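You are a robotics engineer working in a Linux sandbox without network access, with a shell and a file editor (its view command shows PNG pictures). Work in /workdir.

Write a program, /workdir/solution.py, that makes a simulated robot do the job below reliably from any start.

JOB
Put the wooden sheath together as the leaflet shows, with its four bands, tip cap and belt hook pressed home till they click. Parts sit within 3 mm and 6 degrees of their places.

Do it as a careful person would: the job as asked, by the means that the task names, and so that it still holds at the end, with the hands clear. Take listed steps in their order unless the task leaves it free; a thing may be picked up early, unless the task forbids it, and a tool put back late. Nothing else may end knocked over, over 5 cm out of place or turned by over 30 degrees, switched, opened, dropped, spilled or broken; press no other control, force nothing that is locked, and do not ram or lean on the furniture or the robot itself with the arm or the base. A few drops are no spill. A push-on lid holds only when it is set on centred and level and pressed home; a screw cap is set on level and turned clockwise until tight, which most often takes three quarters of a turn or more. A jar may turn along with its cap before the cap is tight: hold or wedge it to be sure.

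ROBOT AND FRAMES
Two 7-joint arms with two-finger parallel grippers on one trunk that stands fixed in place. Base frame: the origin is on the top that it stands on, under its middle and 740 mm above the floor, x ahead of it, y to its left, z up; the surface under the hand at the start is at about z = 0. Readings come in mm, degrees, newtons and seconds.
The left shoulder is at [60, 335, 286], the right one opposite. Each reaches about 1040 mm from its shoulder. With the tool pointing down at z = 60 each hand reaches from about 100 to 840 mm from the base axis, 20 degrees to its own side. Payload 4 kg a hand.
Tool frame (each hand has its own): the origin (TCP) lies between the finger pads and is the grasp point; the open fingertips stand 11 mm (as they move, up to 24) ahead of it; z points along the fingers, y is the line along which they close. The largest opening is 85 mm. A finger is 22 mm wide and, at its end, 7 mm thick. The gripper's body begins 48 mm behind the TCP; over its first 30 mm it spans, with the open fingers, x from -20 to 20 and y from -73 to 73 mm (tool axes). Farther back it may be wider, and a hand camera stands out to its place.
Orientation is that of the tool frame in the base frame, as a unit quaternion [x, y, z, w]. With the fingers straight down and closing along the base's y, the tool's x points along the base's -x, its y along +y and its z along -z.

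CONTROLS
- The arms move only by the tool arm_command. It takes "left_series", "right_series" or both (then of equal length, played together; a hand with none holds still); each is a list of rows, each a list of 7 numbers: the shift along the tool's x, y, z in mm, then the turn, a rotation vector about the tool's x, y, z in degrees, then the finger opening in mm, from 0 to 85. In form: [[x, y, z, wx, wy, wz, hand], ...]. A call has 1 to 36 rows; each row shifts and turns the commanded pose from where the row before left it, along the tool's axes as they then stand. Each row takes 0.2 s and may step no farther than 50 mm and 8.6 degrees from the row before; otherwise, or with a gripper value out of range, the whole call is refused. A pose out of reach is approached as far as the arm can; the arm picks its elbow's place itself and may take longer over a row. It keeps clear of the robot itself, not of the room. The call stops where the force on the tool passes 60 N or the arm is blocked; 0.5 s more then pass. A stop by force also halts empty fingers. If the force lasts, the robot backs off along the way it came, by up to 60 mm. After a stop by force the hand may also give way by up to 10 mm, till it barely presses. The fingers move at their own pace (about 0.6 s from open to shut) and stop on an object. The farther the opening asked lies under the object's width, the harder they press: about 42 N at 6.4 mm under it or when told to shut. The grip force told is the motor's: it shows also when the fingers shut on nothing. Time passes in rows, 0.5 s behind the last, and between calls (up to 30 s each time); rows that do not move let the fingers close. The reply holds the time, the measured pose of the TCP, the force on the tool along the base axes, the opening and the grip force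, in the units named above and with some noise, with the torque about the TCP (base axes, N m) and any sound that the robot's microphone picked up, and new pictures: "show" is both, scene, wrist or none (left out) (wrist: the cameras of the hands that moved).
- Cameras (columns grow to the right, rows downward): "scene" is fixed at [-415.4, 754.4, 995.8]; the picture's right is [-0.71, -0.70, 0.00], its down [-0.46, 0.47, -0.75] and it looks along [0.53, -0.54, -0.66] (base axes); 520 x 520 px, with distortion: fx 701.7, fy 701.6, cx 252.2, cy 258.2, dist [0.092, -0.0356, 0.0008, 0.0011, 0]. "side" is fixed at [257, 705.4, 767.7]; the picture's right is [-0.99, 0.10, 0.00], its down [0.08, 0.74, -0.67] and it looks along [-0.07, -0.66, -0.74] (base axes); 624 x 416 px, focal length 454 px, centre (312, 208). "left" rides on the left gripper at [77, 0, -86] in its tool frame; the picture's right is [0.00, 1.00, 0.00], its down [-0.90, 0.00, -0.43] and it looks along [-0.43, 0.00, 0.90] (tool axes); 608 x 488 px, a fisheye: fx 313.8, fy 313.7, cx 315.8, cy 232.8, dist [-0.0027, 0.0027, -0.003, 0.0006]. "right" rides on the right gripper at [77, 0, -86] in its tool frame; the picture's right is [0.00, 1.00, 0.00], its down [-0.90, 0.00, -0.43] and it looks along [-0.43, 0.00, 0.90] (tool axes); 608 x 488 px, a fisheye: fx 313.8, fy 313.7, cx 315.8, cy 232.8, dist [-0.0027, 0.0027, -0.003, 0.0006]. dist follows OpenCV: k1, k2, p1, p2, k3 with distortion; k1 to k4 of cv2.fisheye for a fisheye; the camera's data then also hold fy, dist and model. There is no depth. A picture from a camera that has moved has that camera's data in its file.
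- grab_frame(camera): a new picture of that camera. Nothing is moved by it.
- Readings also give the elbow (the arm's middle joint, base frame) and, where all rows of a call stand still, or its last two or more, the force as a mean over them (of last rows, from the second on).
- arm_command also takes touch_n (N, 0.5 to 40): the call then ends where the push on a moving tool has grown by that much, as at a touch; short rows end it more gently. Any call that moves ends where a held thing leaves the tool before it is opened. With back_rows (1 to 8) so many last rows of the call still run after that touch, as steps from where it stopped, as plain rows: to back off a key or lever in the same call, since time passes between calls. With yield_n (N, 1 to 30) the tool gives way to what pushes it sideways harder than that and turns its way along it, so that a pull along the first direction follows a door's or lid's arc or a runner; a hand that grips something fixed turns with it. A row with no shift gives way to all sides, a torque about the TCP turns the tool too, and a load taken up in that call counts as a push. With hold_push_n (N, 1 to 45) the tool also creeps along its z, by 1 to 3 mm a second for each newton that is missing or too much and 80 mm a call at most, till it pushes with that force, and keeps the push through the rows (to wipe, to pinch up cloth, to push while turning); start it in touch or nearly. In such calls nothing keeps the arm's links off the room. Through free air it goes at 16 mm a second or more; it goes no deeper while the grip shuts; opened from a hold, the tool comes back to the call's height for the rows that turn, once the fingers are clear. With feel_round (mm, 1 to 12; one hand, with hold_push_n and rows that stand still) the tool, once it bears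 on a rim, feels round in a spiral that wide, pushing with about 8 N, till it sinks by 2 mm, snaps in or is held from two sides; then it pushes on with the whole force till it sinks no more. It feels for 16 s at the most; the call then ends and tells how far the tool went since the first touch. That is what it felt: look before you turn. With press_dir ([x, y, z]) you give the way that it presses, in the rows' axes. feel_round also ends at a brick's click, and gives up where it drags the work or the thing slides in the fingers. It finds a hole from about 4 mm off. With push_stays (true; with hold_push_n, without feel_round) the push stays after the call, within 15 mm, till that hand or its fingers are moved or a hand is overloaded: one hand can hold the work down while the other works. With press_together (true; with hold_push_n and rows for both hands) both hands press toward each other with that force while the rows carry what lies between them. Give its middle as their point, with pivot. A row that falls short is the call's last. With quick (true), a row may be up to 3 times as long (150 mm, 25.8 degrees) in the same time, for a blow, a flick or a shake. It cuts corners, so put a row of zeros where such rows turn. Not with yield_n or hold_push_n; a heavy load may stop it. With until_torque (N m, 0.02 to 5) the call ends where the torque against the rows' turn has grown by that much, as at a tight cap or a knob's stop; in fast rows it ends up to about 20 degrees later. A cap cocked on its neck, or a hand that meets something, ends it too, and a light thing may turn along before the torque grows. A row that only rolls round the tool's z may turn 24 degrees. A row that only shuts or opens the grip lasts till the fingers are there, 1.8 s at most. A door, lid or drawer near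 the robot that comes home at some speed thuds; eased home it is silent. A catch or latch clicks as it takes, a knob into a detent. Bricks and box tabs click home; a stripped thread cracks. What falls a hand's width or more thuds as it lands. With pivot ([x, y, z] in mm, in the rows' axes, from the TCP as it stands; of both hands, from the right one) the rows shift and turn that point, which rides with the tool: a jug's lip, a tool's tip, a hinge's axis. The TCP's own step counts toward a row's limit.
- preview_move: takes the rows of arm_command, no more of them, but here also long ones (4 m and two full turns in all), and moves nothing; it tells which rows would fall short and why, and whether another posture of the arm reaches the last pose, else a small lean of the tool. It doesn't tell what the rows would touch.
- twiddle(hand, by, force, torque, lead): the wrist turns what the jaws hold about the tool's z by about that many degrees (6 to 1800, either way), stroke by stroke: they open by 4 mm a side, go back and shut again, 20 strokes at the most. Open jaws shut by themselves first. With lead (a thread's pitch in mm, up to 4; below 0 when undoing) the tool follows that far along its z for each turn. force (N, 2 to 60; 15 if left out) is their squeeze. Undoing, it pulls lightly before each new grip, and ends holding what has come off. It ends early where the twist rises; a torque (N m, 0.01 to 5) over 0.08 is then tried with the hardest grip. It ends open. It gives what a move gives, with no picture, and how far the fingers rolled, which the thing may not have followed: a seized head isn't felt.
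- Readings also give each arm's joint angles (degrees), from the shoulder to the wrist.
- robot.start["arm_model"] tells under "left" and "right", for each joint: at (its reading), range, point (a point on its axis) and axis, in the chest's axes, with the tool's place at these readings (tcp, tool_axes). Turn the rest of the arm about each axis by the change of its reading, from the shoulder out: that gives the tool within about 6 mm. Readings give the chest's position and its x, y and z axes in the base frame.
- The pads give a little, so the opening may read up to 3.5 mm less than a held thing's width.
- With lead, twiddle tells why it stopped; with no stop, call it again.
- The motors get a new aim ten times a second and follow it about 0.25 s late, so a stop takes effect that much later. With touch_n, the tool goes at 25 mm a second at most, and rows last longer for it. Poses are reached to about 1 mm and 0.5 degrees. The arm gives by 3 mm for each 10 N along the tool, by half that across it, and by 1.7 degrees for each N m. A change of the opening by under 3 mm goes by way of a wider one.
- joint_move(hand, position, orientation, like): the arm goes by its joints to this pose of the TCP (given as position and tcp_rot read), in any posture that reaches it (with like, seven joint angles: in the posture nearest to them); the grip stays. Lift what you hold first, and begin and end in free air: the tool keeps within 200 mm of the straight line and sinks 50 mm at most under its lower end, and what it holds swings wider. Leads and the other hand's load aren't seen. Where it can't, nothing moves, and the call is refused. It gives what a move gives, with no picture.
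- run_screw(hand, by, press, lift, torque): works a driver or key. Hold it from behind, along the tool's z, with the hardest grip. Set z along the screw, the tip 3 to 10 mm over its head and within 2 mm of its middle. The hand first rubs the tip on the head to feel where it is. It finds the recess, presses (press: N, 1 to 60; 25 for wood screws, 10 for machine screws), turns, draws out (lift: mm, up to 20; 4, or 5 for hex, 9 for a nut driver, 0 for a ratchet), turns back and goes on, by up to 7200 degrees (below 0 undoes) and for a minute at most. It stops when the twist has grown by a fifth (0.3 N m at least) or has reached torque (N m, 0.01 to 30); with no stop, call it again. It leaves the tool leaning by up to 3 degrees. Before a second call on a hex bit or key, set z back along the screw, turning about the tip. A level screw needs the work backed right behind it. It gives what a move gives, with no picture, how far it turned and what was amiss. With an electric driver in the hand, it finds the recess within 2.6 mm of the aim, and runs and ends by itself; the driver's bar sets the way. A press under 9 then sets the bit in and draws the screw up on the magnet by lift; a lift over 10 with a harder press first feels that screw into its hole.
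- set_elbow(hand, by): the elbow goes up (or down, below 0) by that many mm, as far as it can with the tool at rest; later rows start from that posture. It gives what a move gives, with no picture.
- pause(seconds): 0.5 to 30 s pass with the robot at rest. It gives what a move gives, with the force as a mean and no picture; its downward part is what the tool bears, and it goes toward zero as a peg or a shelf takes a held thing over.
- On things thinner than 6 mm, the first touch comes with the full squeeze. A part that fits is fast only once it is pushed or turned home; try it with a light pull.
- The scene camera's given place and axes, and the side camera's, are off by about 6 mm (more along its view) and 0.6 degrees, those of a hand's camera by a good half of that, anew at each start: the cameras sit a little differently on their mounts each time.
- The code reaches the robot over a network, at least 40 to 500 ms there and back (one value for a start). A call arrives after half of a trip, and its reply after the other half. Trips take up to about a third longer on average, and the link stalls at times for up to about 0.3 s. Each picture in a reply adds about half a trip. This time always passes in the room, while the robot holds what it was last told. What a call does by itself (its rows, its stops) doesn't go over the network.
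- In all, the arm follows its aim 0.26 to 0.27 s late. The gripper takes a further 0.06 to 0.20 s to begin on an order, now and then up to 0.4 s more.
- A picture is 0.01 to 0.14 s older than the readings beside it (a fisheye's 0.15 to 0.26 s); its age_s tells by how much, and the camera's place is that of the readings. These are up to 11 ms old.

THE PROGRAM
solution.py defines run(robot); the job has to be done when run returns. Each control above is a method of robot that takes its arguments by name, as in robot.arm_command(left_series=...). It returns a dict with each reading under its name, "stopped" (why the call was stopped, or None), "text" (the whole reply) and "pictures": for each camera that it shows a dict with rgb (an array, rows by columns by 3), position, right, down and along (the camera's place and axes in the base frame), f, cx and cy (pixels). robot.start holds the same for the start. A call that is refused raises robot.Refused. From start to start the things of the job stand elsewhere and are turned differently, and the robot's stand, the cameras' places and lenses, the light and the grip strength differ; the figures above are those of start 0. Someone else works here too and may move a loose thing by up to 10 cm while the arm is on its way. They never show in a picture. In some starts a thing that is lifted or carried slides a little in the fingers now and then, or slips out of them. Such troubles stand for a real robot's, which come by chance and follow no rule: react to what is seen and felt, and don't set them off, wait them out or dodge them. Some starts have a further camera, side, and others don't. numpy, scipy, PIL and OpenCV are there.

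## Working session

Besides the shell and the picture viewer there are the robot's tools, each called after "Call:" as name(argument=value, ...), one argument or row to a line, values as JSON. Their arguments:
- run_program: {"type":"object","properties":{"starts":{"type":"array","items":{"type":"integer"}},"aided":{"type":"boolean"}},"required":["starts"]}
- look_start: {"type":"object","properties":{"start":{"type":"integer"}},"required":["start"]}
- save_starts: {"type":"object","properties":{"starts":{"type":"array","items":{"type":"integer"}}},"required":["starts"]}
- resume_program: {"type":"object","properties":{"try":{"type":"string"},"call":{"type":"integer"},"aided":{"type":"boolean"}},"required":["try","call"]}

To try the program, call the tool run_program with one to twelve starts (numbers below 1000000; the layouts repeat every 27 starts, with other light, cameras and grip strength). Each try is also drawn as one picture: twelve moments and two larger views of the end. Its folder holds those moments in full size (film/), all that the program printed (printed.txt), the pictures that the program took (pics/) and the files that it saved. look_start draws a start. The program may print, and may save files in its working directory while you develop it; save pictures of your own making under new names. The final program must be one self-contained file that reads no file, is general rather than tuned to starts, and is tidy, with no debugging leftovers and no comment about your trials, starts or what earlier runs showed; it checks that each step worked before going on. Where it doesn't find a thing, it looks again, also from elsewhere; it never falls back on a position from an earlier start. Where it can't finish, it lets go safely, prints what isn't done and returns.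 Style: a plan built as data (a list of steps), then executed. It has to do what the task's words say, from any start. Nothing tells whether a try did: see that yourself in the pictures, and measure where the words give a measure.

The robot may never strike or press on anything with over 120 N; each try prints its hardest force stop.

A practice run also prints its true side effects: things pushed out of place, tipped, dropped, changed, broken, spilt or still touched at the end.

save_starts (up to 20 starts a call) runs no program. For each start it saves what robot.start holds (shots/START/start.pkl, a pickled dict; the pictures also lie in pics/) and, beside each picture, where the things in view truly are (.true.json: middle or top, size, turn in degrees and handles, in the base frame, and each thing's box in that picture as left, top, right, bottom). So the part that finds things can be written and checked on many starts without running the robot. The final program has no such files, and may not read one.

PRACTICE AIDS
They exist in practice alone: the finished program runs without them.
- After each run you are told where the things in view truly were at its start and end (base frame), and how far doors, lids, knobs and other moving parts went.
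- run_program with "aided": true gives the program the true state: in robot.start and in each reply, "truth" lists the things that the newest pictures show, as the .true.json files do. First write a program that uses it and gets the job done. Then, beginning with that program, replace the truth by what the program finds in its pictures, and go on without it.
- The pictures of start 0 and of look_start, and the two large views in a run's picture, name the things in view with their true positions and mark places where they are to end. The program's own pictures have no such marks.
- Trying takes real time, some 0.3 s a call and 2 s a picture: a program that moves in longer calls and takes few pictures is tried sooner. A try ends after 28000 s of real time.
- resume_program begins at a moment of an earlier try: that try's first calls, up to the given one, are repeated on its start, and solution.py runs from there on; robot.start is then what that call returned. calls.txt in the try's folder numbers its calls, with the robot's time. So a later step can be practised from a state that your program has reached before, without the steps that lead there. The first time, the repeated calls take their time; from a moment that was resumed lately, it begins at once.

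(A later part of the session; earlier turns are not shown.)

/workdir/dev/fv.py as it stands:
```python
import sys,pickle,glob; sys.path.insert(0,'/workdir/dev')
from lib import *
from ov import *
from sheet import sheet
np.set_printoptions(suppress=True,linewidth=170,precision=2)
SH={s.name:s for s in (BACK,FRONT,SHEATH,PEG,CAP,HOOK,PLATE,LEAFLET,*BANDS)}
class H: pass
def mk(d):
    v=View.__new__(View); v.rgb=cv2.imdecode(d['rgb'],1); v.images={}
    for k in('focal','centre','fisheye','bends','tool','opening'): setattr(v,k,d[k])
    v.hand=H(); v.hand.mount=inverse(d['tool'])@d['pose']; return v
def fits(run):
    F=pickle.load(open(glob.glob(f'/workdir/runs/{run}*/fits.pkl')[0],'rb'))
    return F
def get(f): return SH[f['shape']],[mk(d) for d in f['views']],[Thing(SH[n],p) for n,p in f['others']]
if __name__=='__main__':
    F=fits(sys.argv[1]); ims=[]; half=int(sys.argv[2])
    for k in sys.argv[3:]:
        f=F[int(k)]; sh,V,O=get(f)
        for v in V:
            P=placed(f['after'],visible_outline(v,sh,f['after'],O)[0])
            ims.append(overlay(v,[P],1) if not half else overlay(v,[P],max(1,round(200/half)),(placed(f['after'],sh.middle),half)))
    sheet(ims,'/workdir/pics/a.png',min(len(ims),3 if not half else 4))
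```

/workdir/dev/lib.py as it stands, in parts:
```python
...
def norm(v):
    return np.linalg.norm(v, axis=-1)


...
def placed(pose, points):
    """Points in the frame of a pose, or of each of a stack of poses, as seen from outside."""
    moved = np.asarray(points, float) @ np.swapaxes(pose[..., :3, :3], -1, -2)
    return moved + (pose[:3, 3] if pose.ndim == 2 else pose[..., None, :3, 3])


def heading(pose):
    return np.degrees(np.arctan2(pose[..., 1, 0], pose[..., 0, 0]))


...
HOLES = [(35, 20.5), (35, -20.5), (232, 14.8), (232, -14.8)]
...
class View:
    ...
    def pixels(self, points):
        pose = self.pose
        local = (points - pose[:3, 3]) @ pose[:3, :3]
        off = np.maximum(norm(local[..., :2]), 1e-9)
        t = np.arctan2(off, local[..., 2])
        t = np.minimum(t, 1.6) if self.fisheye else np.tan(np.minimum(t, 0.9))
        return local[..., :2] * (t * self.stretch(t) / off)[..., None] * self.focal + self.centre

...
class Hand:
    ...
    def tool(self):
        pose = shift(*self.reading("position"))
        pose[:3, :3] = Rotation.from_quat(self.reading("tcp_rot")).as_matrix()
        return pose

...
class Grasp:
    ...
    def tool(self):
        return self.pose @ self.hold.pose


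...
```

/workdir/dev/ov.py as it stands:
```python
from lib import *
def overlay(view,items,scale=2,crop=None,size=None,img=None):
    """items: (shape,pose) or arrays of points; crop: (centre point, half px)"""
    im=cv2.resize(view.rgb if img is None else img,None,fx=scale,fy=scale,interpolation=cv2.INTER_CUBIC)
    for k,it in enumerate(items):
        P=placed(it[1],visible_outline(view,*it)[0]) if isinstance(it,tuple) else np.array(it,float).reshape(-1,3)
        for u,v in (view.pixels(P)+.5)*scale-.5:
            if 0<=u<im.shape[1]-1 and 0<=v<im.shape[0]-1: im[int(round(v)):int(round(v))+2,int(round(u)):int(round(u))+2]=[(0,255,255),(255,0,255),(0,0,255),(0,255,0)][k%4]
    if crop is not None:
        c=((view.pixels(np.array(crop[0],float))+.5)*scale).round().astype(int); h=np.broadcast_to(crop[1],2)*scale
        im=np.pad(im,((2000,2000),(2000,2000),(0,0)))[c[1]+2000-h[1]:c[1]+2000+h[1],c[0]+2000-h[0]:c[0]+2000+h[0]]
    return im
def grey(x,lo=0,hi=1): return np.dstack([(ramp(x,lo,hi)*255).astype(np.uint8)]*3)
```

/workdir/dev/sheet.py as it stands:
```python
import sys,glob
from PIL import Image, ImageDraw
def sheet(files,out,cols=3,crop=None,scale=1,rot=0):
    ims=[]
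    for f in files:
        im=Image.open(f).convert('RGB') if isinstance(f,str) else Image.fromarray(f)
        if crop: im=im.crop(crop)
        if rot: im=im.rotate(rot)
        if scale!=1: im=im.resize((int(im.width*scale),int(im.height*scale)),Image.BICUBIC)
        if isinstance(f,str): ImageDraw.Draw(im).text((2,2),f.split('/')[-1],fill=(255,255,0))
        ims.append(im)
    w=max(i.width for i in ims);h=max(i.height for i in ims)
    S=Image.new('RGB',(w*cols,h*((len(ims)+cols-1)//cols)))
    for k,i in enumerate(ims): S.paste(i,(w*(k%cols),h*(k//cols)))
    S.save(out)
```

```bash
cd /workdir && for r in 009 010 011 012; do echo "## $r"; sed -n '/^def run/,$p' runs/${r}_start0/solution.py | cut -c1-170 | head -40; done
```

```text
## 009
def run(robot):
    b=Bot(robot); h='right'
    try:
        R=down(-90); P=[241,258]; H=[238,258.2]
        b.go(h,at([*P,50],R),g=20); b.fine(h,at([*P,20.5],R),n=2); b.hand(h,0); b.shift(h,[0,0,5])
        b.fine(h,at([*H,23],R),n=3); b.tell(h,'peg')
        b.shift(h,[0,0,-14],step=2,touch_n=3); b.tell(h,'peg','back')
        still(b,h,3,hold_push_n=10,feel_round=3); b.tell(h,'peg','back')
        b.hand(h,14); b.shift(h,[0,0,40]); b.tell(h,'peg')
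        b.go(h,pose([300,-300,200],down(-90)),g=85)
        h='left'
        b.go(h,pose([300,300,200],down(90)),g=85)
        b.go(h,pose([290,150,100],down(0,-20)),still=2); b.snap(h)
    finally: save()
## 010
def run(robot):
    b=Bot(robot); h='left'
    try:
        F=pose([342.4,239.3,0],rz(-89.06)); B=pose([216.1,289.9,0],rz(-89.19))
        G=at([150,0,3],down(180),0,50)
        b.go(h,up(F@G,60),g=70); b.fine(h,F@G,n=3); b.hand(h,0); G=np.linalg.inv(F)@b.meas(h); G[1,3]=0; print(G)
        b.shift(h,[0,0,50],still=3); print(b.last['left_mean force']); b.tell(h,'front')
        T=up(B,11)@G
        b.go(h,up(T,35)); b.snap(h); b.fine(h,up(T,12),n=4); b.tell(h,'front','back')
        b.shift(h,[0,0,-16],step=2,touch_n=8); print(b.meas(h)[:3,3]-T[:3,3]); b.tell(h,'front','back')
        for i in range(8):
            b.shift(h,[0,0,-2],still=2)
            if b.last['left_force'][2]>35: break
        print(b.meas(h)[:3,3]-T[:3,3]); b.tell(h,'front','back')
        b.go(h,up(b.meas(h),0.5)); b.shift(h,[0,0,15]); b.tell(h,'front','back')
        b.shift(h,[0,0,-18],step=2,touch_n=8)
        b.hand(h,70); b.shift(h,[0,0,60]); b.tell(h,'front','back','peg')
    finally: save()
## 011
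def run(robot):
    b=Bot(robot); h='left'
    try:
        B=pose([216.1,289.6,0],rz(-89.19))
        G=at([150,0,1.5],down(180),0,50)
        b.go(h,up(B@G,60),g=70); b.fine(h,B@G,n=1); b.hand(h,0); G=np.linalg.inv(B)@b.meas(h); G[1,3]=0
        b.shift(h,[0,0,50]); B=pose([345,190,0],rz(-90)); b.go(h,up(B@G,50)); b.fine(h,up(B@G,4),n=1); b.shift(h,[0,0,-8],step=2,touch_n=5); b.hand(h,70); b.shift(h,[0,0,
        G=at([42,0,1],down(0,25),11,57)
        b.go(h,pose([340,200,160],down(180))); b.go(h,up(B@G,60),g=78); b.fine(h,B@G,n=2); b.snap(h); b.hand(h,0); G=np.linalg.inv(B)@b.meas(h); G[1,3]=0
        b.shift(h,[0,0,60],still=3); print(b.last['left_mean force']); b.tell(h,'front','back')
        W=pose([350,170,60],rz(-90)); b.fine(h,W@G,n=2); b.tell(h,'front','back')
        h='right'
        b.go(h,pose([380,-280,200],down(-180)))
        P=pose([379.9,-198.3,16],rz(-114.6)); K=at([3,0,-9],down(180,25),0,58)
        b.go(h,pose([380,-290,150],down(90)))
        b.go(h,up(P@K,50)@pose([0,0,-30]),g=78); b.go(h,P@K@pose([0,0,-30])); b.fine(h,P@K,n=1); b.snap(h); b.hand(h,0); K=np.linalg.inv(P)@b.meas(h); K[1,3]=0
        b.shift(h,[0,-10,25]); b.fine(h,W@pose([360,0,12])@K,n=1); b.tell(h,'front','back','band'); b.snap('left'); b.snap('side')
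    finally: save()
## 012
def run(robot):
    b=Bot(robot); h='right'
    try:
        W=pose([350,169.6,59.7],rz(-90)); K=at([3,0,-9],down(180,25),0,58)
        b.fine(h,W@pose([320,0,11])@K,n=1,step=10,touch_n=8)
        for x,z in((250,12.5),(190,13.5),(150,14),(120,14.2),(95,14.2)):
            b.go(h,W@pose([x,0,z])@K,step=10,touch_n=10); print('   left',b.last['left_position'],b.last['left_force'])
        b.tell(h,'band'); b.snap('side')
        b.go(h,W@pose([70,0,14.2])@K,step=3,touch_n=6)
        for i in range(10):
            b.shift(h,[0,2,0],still=2); print('   left',b.last['left_position'],b.last['left_force'],b.last['right_mean force'],(np.linalg.inv(W)@b.meas(h)@np.linalg.inv(
            if abs(b.last['right_force'][1])>30 or b.extra(): break
        b.tell(h,'band','front');b.snap('side');b.snap('scene')
    finally: save()
```

```bash
cd /workdir && cat > dev/bz.py <<'E'
import sys; sys.path.insert(0,'/workdir/dev')
from fv import *
ims=[]
for run in sys.argv[1:]:
    F=fits(run)
    for k,f in enumerate(F):
        if f['who']=='confirm' and f['shape'].startswith('band'):
            sh,V,O=get(f); v=V[0]; P=f['after']; h=np.ptp(sh.points[:,2])/2
            u,w=np.meshgrid(np.arange(-40,40,0.2),np.arange(-22,22,0.2)); G=placed(P,np.stack([w,u,np.full_like(u,h)],-1).reshape(-1,3)).reshape(*u.shape,3)
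            im=cv2.remap(v.rgb,v.pixels(G).astype(np.float32),None,cv2.INTER_CUBIC); cv2.putText(im,f'{run[4:]} {sh.name} {heading(P):.0f}',(3,14),0,0.5,(255,255,255)); ims.append(im)
sheet(ims,'/workdir/pics/a.png',4)
E
python dev/bz.py 031_start4 031_start5 031_start10 031_start15
```

```text
(no output)
```

View /workdir/pics/a.png

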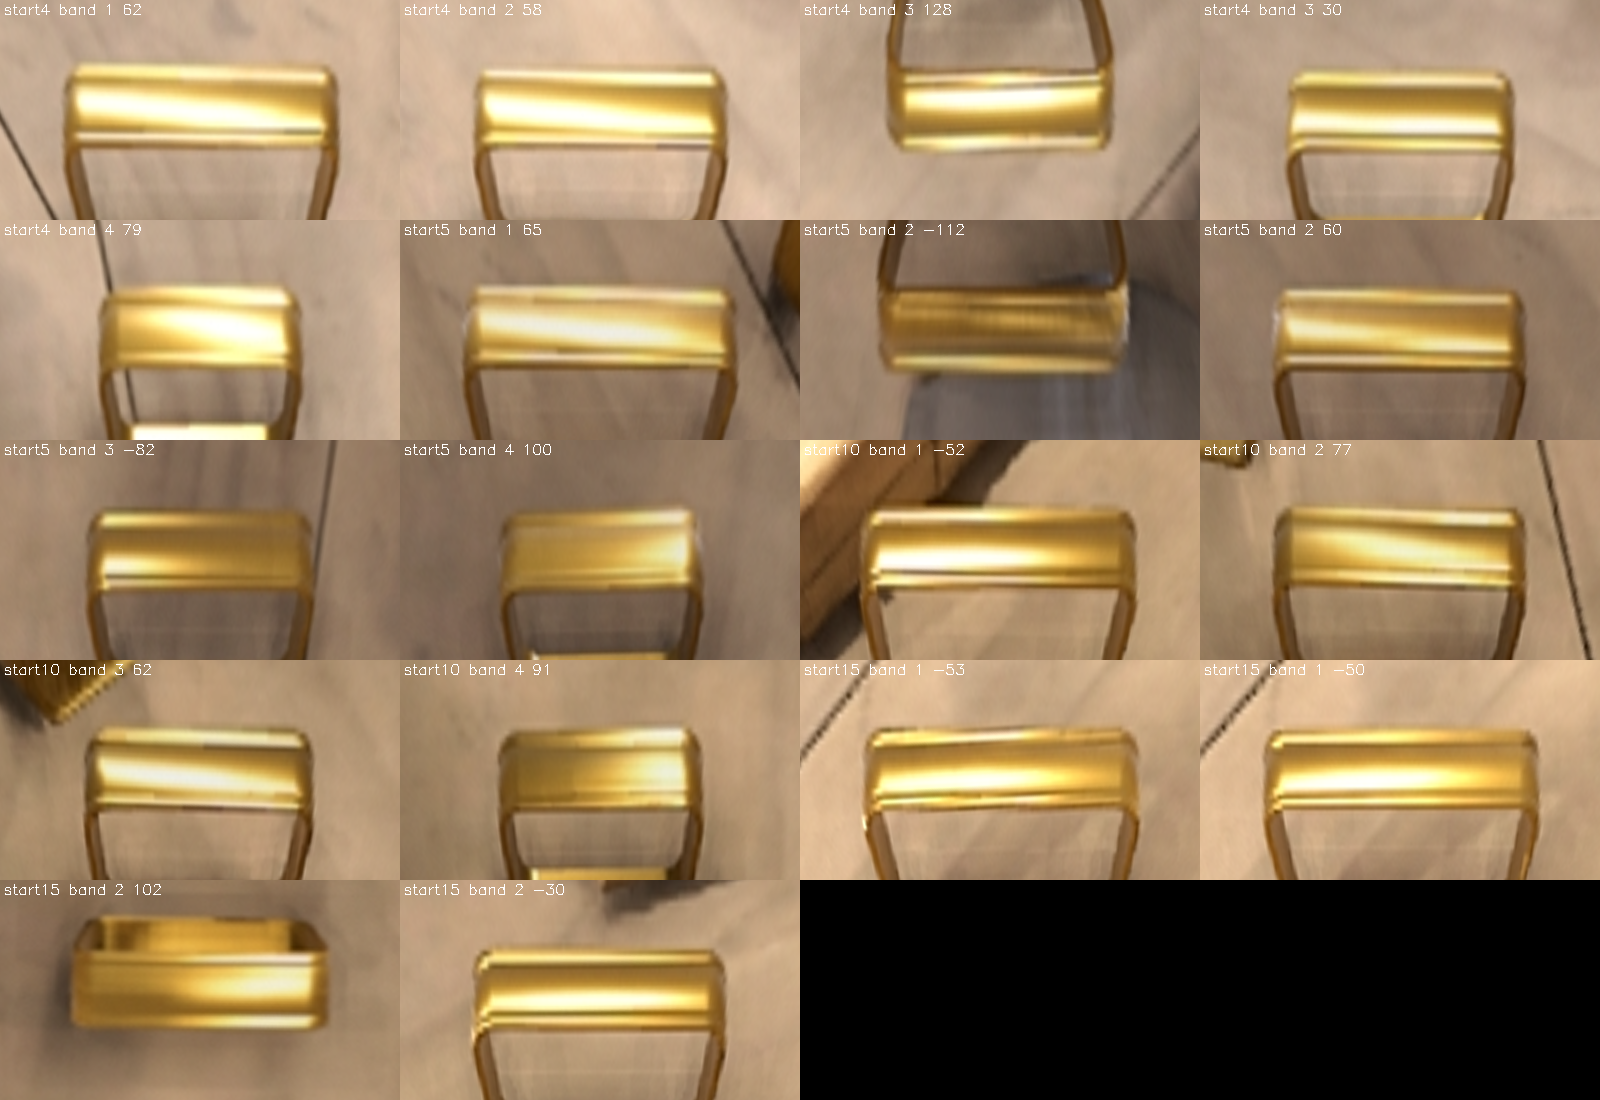

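```bash
cd /workdir && grep -h "likeness peg" runs/031_*/trace.txt | awk '{printf "%s%s", $3, (NR%2?"/":"  ")} NR%30==0{print ""}'; echo; for r in 1 6 9; do grep -B12 "does not stand" runs/031_start$r/trace.txt | cut -c1-160; done; echo; grep -v "settle\|touch $\|likeness" runs/031_start2/trace.txt | cut -c1-170 | head -90
```

```text
0.61/0.45  0.59/0.46  0.65/0.47  0.49/0.49  0.60/0.48  0.54/0.35  0.63/0.64  0.68/0.53  0.64/0.51  0.59/0.39  0.46/0.38  0.56/0.46  0.40/0.35  0.65/0.61  0.53/0.45  
0.63/0.54  0.68/0.56  0.71/0.59  0.70/0.54  0.61/0.47  0.53/0.36  0.75/0.59  0.59/0.53  0.62/0.59  0.63/0.57  0.60/0.50  0.59/0.47  0.67/0.49  0.65/0.45  0.56/0.45  
0.59/0.44  0.53/0.40  0.49/0.36  0.55/0.47  0.56/0.50  0.53/0.47  0.62/0.58  0.70/0.47  0.68/0.53  0.65/0.51  0.59/0.44  0.56/0.53  0.66/0.62  0.67/0.58  0.69/0.57  
0.62/0.49  0.64/0.44  0.72/0.51  0.68/0.47  0.53/0.49  0.59/0.53  0.65/0.58  0.63/0.57  0.42/0.45  0.60/0.48  0.57/0.40  0.72/0.63  0.69/0.59  0.77/0.66  0.71/0.58  
0.53/0.50  0.57/0.54  0.57/0.50  0.62/0.60  0.64/0.51  0.79/0.79  0.66/0.67  
    fit#18 confirm peg support 1.00 d [ 0.2  0.2 -0.0] [-0.0 -0.0  3.4] at [843.5 -71.7   7.8] -176.61 T [843 -71   8] 103 0
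      227 r [839.5 -70.2  37.3] F [-0.8 -0.2  0.2] w 14.1 touch 
      settle x2 [-0.1  0.3 -0.0] [-0.2 -0.1  0.1]
    fit#19 look_in_hand peg support 0.79 d [-0.2 -0.0 -0.0] [ 0.0 -0.2  0.0] at [750.5  58.3  56.7] -150.87 T [751  58  57] 129 2
    fit#20 confirm back support 0.86 d [-1.0 -0.2  0.0] [0.0 0.0 0.0] at [625.3  72.3   5.5] 178.82 T [625  72   6] 168 90
  sink @236 
      237 r [749.6  52.3  48.4] F [-0.5  0.2 -0.3] w 6.1 touch 
      settle x2 [ 0.0  0.4 -0.3] [-0.0 -0.3  0.3]
      241 r [749.5  54.5  38.9] F [-0.7 -0.6 -0.2] w 6.1 touch 
    fit#21 confirm back support 0.91 d [ 0.2 -0.0  0.0] [-0.0  0.0  0.3] at [625.2  72.4   5.5] 179.15 T [625  73   6] 165 90
      likeness peg 0.63
      likeness peg 0.64
  TROUBLE a peg does not stand in its hole @244
      settle x1 [ 0.4  0.3 -0.0] [-0.1 -0.1 -0.2]
    fit#7 look_in_hand peg support 0.63 d [ 0.1 -0.0  0.0] [-0.0 -0.2  0.0] at [777.1  76.9  57.9] 152.70 T [777  77  58] -85 3
    fit#8 confirm back support 0.96 d [0.1 0.8 0.0] [0.0 0.0 0.1] at [645.8  81.0   5.5] -176.99 T [646  81   6] 168 90
  sink @154 
      155 l [768.9  75.1  49.1] F [-0.6  0.3 -0.3] w 6.1 touch 
      settle x7 [ 0.1  0.6 -0.4] [0.1 0.1 0.3]
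      164 l [770.9  77.1  39.2] F [ 0.0 -0.6  2.0] w 6.1 touch 
  press_down @164 
      165 l [771.2  76.8  39.0] F [1.2 0.1 1.3] w 6.1 touch ['row 11 (left hand): force']
    fit#9 confirm back support 0.89 d [-0.3  0.3  0.0] [-0.0  0.0  0.2] at [646.1  80.7   5.5] -176.74 T [646  81   6] 166 90
      likeness peg 0.42
      likeness peg 0.45
  TROUBLE a peg does not stand in its hole @169
    fit#14 confirm peg support 0.99 d [-0.1 -0.2  0.0] [-0.0 -0.0 -0.1] at [850.9 141.5   7.8] 166.50 T [851 142   8] 92 0
      201 l [844.9 142.8  34.6] F [ 0.1  0.0 -0.1] w 22.0 touch 
      settle x2 [-0.1 -0.2  0.2] [-0.3 -0.1 -0.2]
    fit#15 look_in_hand peg support 0.73 d [-0.7  0.0 -0.0] [ 0.0 -0.3  0.0] at [740.2 121.4  56.3] -168.66 T [741 121  57] 117 2
    fit#16 confirm back support 0.85 d [0.0 1.0 0.0] [0.0 0.0 0.3] at [610.9 138.0   5.5] 161.53 T [611 139   6] 142 90
  sink @209 
      210 l [738.0 123.4  49.3] F [-0.1  0.0  0.2] w 5.9 touch 
      settle x2 [-0.2 -0.3  0.1] [ 0.0 -0.3  0.2]
      214 l [738.1 124.0  39.3] F [-0.1 -0.2 -0.3] w 5.9 touch 
    fit#17 confirm back support 0.96 d [-0.3 -1.0  0.0] [0.0 0.0 0.0] at [611.6 138.9   5.5] 161.56 T [612 139   6] 145 90
      likeness peg 0.66
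      likeness peg 0.67
  TROUBLE a peg does not stand in its hole @217

== look the table over @0 t=0 cpu=2
    calibrate left 6 305 [-0.2  0.4  0.1] [-0.1 -0.1 -1.0]
    calibrate right 6 166 [-0.1  2.0 -0.7] [-2.3 -3.0 -2.5]
    fit#0 survey leaflet support 0.79 d [-2.8 -0.7  0.0] [-0.0  0.0  0.0] at [509.1 -14.5 132.5] -91.40 T [535 -15 133] -91 0
  take_stock @83 ['back', 'front', 'belt hook', 'peg', 'peg', 'peg', 'peg', 'band 1', 'band 2', 'band 3', 'band 4', 'tip cap', 'plate']
    fit#1 find_halves back support 0.94 d [-4.9  1.4 -0.0] [ 0.0 -0.0 -0.4] at [228.2 141.3   5.5] -88.38 T [229 141   6] -103 90
    fit#2 find_halves front support 0.78 d [-2.0  1.3 -0.0] [ 0.0 -0.0 -0.4] at [228.2 138.4   9.2] -88.39 T [229 141   6] -103 90
    fit#3 find_halves back support 0.79 d [-1.9  0.9  0.0] [-0.0  0.0  1.1] at [332.5  81.7   5.5] -90.90 T [333  79   9] -91 0
    fit#4 find_halves front support 0.96 d [ 1.2  1.0 -0.0] [-0.0 -0.0  1.0] at [332.5  78.6   9.2] -90.96 T [333  79   9] -91 0
    fit#5 find_plate plate support 0.27 d [-0.1 -0.1  0.0] [ 0.0 -0.0 -0.1] at [272.4 389.9  11.0] -0.09 T [279 341   8] -22 0
    found [50 56 60 73 50] [ 274.6 -126.7   15.5]
    found [57 58 71 65 45] [ 166.4 -194.8   28.1]
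    found [56 67 62 58 49] [ 84.6 -99.4  15.5]
    found [77 67 62 60 51] [ 345.9 -225.0   15.5]
    found [36 45 40 39 78] [ 382.7 -307.4   28.1]
    recognise belt hook @115 [378.0 284.0  15.0] 0.67 [368.9 294.2  13.0] yaw 134 up 1
    recognise belt hook @119 [368.9 294.2  13.0] 0.71 [368.9 293.7  13.0] yaw 134 up 1
    recognise peg @124 [278.2 339.2   7.0] 0.72 [279.3 340.7   7.8] yaw 105 up 1
    recognise peg @127 [229.2 486.2   7.0] 0.75 [229.7 487.1   7.8] yaw 30 up 1
    recognise peg @134 [ 80.5 160.8   7.0] 0.69 [ 79.9 160.1   7.8] yaw -1 up 1
    recognise peg @137 [152.2 118.8   7.0] 0.74 [152.9 118.1   7.8] yaw 2 up 1
== put peg 1 in @137 t=239 cpu=37
  take @137 peg left lean 30 w6 open 22 cost 2.8 at [279.3 321.5  27.7] yaw 90
    fit#6 confirm peg support 0.47 d [0.4 0.6 0.0] [0.0 0.0 0.8] at [278.7 341.1   7.8] 90.70 T [279 341   8] -22 0
  TROUBLE the peg is not where it was @144
  free_hands @144 
== put peg 1 in @148 t=259 cpu=38
  take @148 peg left lean 15 w6 open 22 cost 0.3 at [229.4 486.8  34.5] yaw -135
    fit#7 confirm peg support 0.97 d [ 0.7  0.3 -0.0] [ 0.0 -0.0 -7.3] at [229.5 486.4   7.8] -142.59 T [230 487   8] -44 0
  TROUBLE the peg did not come up @158
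  free_hands @158 
      159 l [228.9 486.9  81.6] F [-0.2 -0.0 -0.4] w 0.0  ['row 2 (left hand): the held thing left the tool']
== put peg 1 in @163 t=282 cpu=38
  take @163 peg right lean -0 w6 open 22 cost 0.3 at [ 79.8 153.6  33.4] yaw -91
    fit#8 confirm peg support 0.94 d [ 0.0  0.1 -0.0] [-0.0 -0.0  4.3] at [ 79.9 160.0   7.8] -86.53 T [ 80 160   8] 35 0
    fit#9 look_in_hand peg support 0.45 d [0.4 0.0 0.0] [-0.0 -0.3 -0.0] at [238.7  71.8  55.5] -118.15 T [239  72  56] 4 2
    fit#10 confirm back support 0.94 d [-0.0  0.7  0.0] [-0.0 -0.0 -0.0] at [228.9 141.3   5.5] -88.41 T [229 141   6] -103 90
  sink @178 
  press_down @189 
      190 r [234.6  67.3  37.7] F [ 0.1 -1.2  2.4] w 6.0 touch ['row 8 (right hand): force']
    fit#11 confirm back support 0.93 d [0.1 0.3 0.0] [-0.0 -0.0  0.1] at [229.2 141.1   5.5] -88.34 T [229 141   6] -105 90
== put peg 2 in @194 t=326 cpu=40
  take @194 peg right lean 0 w6 open 22 cost 0.0 at [151.4 111.8  33.4] yaw -103
    fit#12 confirm peg support 1.00 d [-0.1  0.0 -0.0] [-0.0 -0.0  5.1] at [152.9 118.2   7.8] -97.89 T [153 118   8] -122 0
    fit#13 look_in_hand peg support 0.66 d [ 0.1 -0.0  0.0] [ 0.0 -0.3 -0.0] at [240.9 270.2  59.3] -103.24 T [240 270  60] -127 2
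    fit#14 confirm back support 0.93 d [-0.2 -0.3  0.0] [-0.0  0.0 -0.0] at [228.9 141.3   5.5] -88.37 T [229 141   6] -105 90
  sink @205 
  press_down @213 
      214 r [235.3 263.2  37.2] F [ 0.7 -0.3  1.3] w 5.9 touch ['row 8 (right hand): force']
    fit#15 confirm back support 0.91 d [ 0.5 -1.0  0.0] [-0.0  0.0  0.3] at [227.9 140.8   5.5] -88.10 T [228 141   6] -107 90
== put peg 3 in @218 t=359 cpu=41
  take_stock @224 ['peg', 'peg']
    recognise peg @227 [196.0 271.0  19.0] 0.55 [196.1 269.2  18.8] yaw 77 up 1
    recognise peg @230 [222.2 491.5   7.0] 0.75 [221.3 494.8   2.9] yaw 68 up 0
  take @230 peg right lean 15 w6 open 22 cost 0.3 at [195.7 269.0  45.5] yaw -163
    fit#16 confirm peg support 0.43 d [-1.3  0.7  0.0] [ 0.0  0.0 -0.4] at [197.6 268.9  18.8] -163.01 T [237 270  12] -127 0
  TROUBLE the peg is not where it was @234
  free_hands @234 
== put peg 3 in @238 t=383 cpu=43
  take @238 peg left lean -60 w6 open 22 cost 1.8 at [206.9 508.6  22.0] yaw 136
    fit#17 confirm peg support 1.00 d [-0.0  0.4  0.0] [0.1 0.0 0.0] at [221.0 494.6   2.9] 14.31 T [221 495   3] 48 90
  put_down @250 left lean 30 w6 open 22 cost 0.8 at [385.0 101.5  27.7] yaw 75
      259 l [384.3 101.1  28.7] F [ 0.0 -0.2  0.0] w 6.2 touch ['row 5 (left hand): force']
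  take @261 peg right lean -0 w6 open 22 cost 0.3 at [385.4 115.4  33.4] yaw -135
    fit#18 confirm peg support 0.96 d [ 1.2  0.5 -0.0] [-0.0 -0.0  0.0] at [389.5 118.8   7.8] -134.99 T [390 119   8] -98 0
    fit#19 look_in_hand peg support 0.55 d [0.6 0.0 0.0] [-0.0 -0.1 -0.0] at [208.9  74.5  58.1] -133.23 T [209  74  58] -72 0
    fit#20 confirm back support 0.92 d [ 0.2  0.4 -0.0] [-0.0  0.0  0.1] at [228.4 140.5   5.5] -87.99 T [228 141   6] -107 90
  sink @278 
  press_down @286 
      287 r [205.1  66.3  37.4] F [ 0.1 -0.1  0.4] w 6.1 touch ['row 7 (right hand): force']
    fit#21 confirm back support 0.88 d [0.6 0.3 0.0] [-0.0 -0.0 -0.0] at [228.7 140.0   5.5] -88.00 T [228 140   6] -105 90
== put peg 4 in @291 t=473 cpu=48
  take_stock @297 ['peg']
    recognise peg @300 [194.2 267.5  19.0] 0.58 [196.0 267.8  18.8] yaw 45 up 1
  take @300 peg right lean 15 w6 open 22 cost 0.3 at [195.7 267.6  45.5] yaw -150
    fit#22 confirm peg support 0.41 d [-1.4  0.0 -0.0] [0.0 0.0 0.0] at [197.3 268.5  18.8] -149.49 T [237 270  12] -127 0
  TROUBLE the peg is not where it was @303
  free_hands @303 
== put peg 4 in @307 t=491 cpu=50
  take_stock @313 ['peg']
    recognise peg @316 [196.0 267.5  19.0] 0.60 [196.2 267.7  18.8] yaw 75 up 1
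  take @316 peg right lean 15 w6 open 22 cost 0.3 at [195.9 267.5  45.5] yaw -150
    fit#23 confirm peg support 0.43 d [-1.6 -0.6 -0.0] [ 0.0 -0.0  2.9] at [197.3 269.0  18.8] -146.90 T [237 270  12] -127 0
  TROUBLE the peg is not where it was @319
  free_hands @319 
== put peg 4 in @323 t=510 cpu=51
  take_stock @329 ['peg']
    recognise peg @332 [194.2 267.5  19.0] 0.55 [195.8 267.5  18.8] yaw 46 up 1
  take @332 peg right lean 15 w6 open 22 cost 0.3 at [195.4 267.3  45.5] yaw -149
    fit#24 confirm peg support 0.40 d [-1.9 -0.3  0.0] [ 0.0  0.0 -0.5] at [197.2 268.8  18.8] -149.65 T [237 270  12] -127 0
```

```bash
cd /workdir && cat > dev/hz.py <<'E'
import sys; sys.path.insert(0,'/workdir/dev')
from fv import *
import re
ims=[]
for run in sys.argv[1:]:
    F=fits(run); T=open(glob.glob(f'/workdir/runs/{run}*/trace.txt')[0]).read()
    for m in re.finditer(r'fit#(\d+) confirm back.*\n\s+likeness peg (\S+)\n\s+likeness peg (\S+)',T):
        f=F[int(m[1])]; sh,V,O=get(f); v=V[0]; P=f['after']
        H=[placed(P,(x,y,14)) for x,y in HOLES]; c=min(H,key=lambda h:norm(h-v.tool[:3,3])); u=v.pixels(c)
        im=cv2.resize(cv2.getRectSubPix(v.rgb,(56,56),tuple(map(float,u))),None,fx=3.5,fy=3.5,interpolation=cv2.INTER_CUBIC)
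        cv2.putText(im,f'{run[9:]}#{m[1]} {m[2]}/{m[3]}',(3,14),0,0.5,(0,0,255)); ims.append(im)
sheet(ims,'/workdir/pics/a.png',8)
E
python dev/hz.py 031_start0 031_start1/ 2>/dev/null || sed -i "s#runs/{run}\*/#runs/{run}/#" dev/hz.py dev/fv.py; python dev/hz.py 031_start0 031_start1 031_start2 031_start6 031_start9 031_start8 031_start11 031_start4
```

```text
(no output)
```

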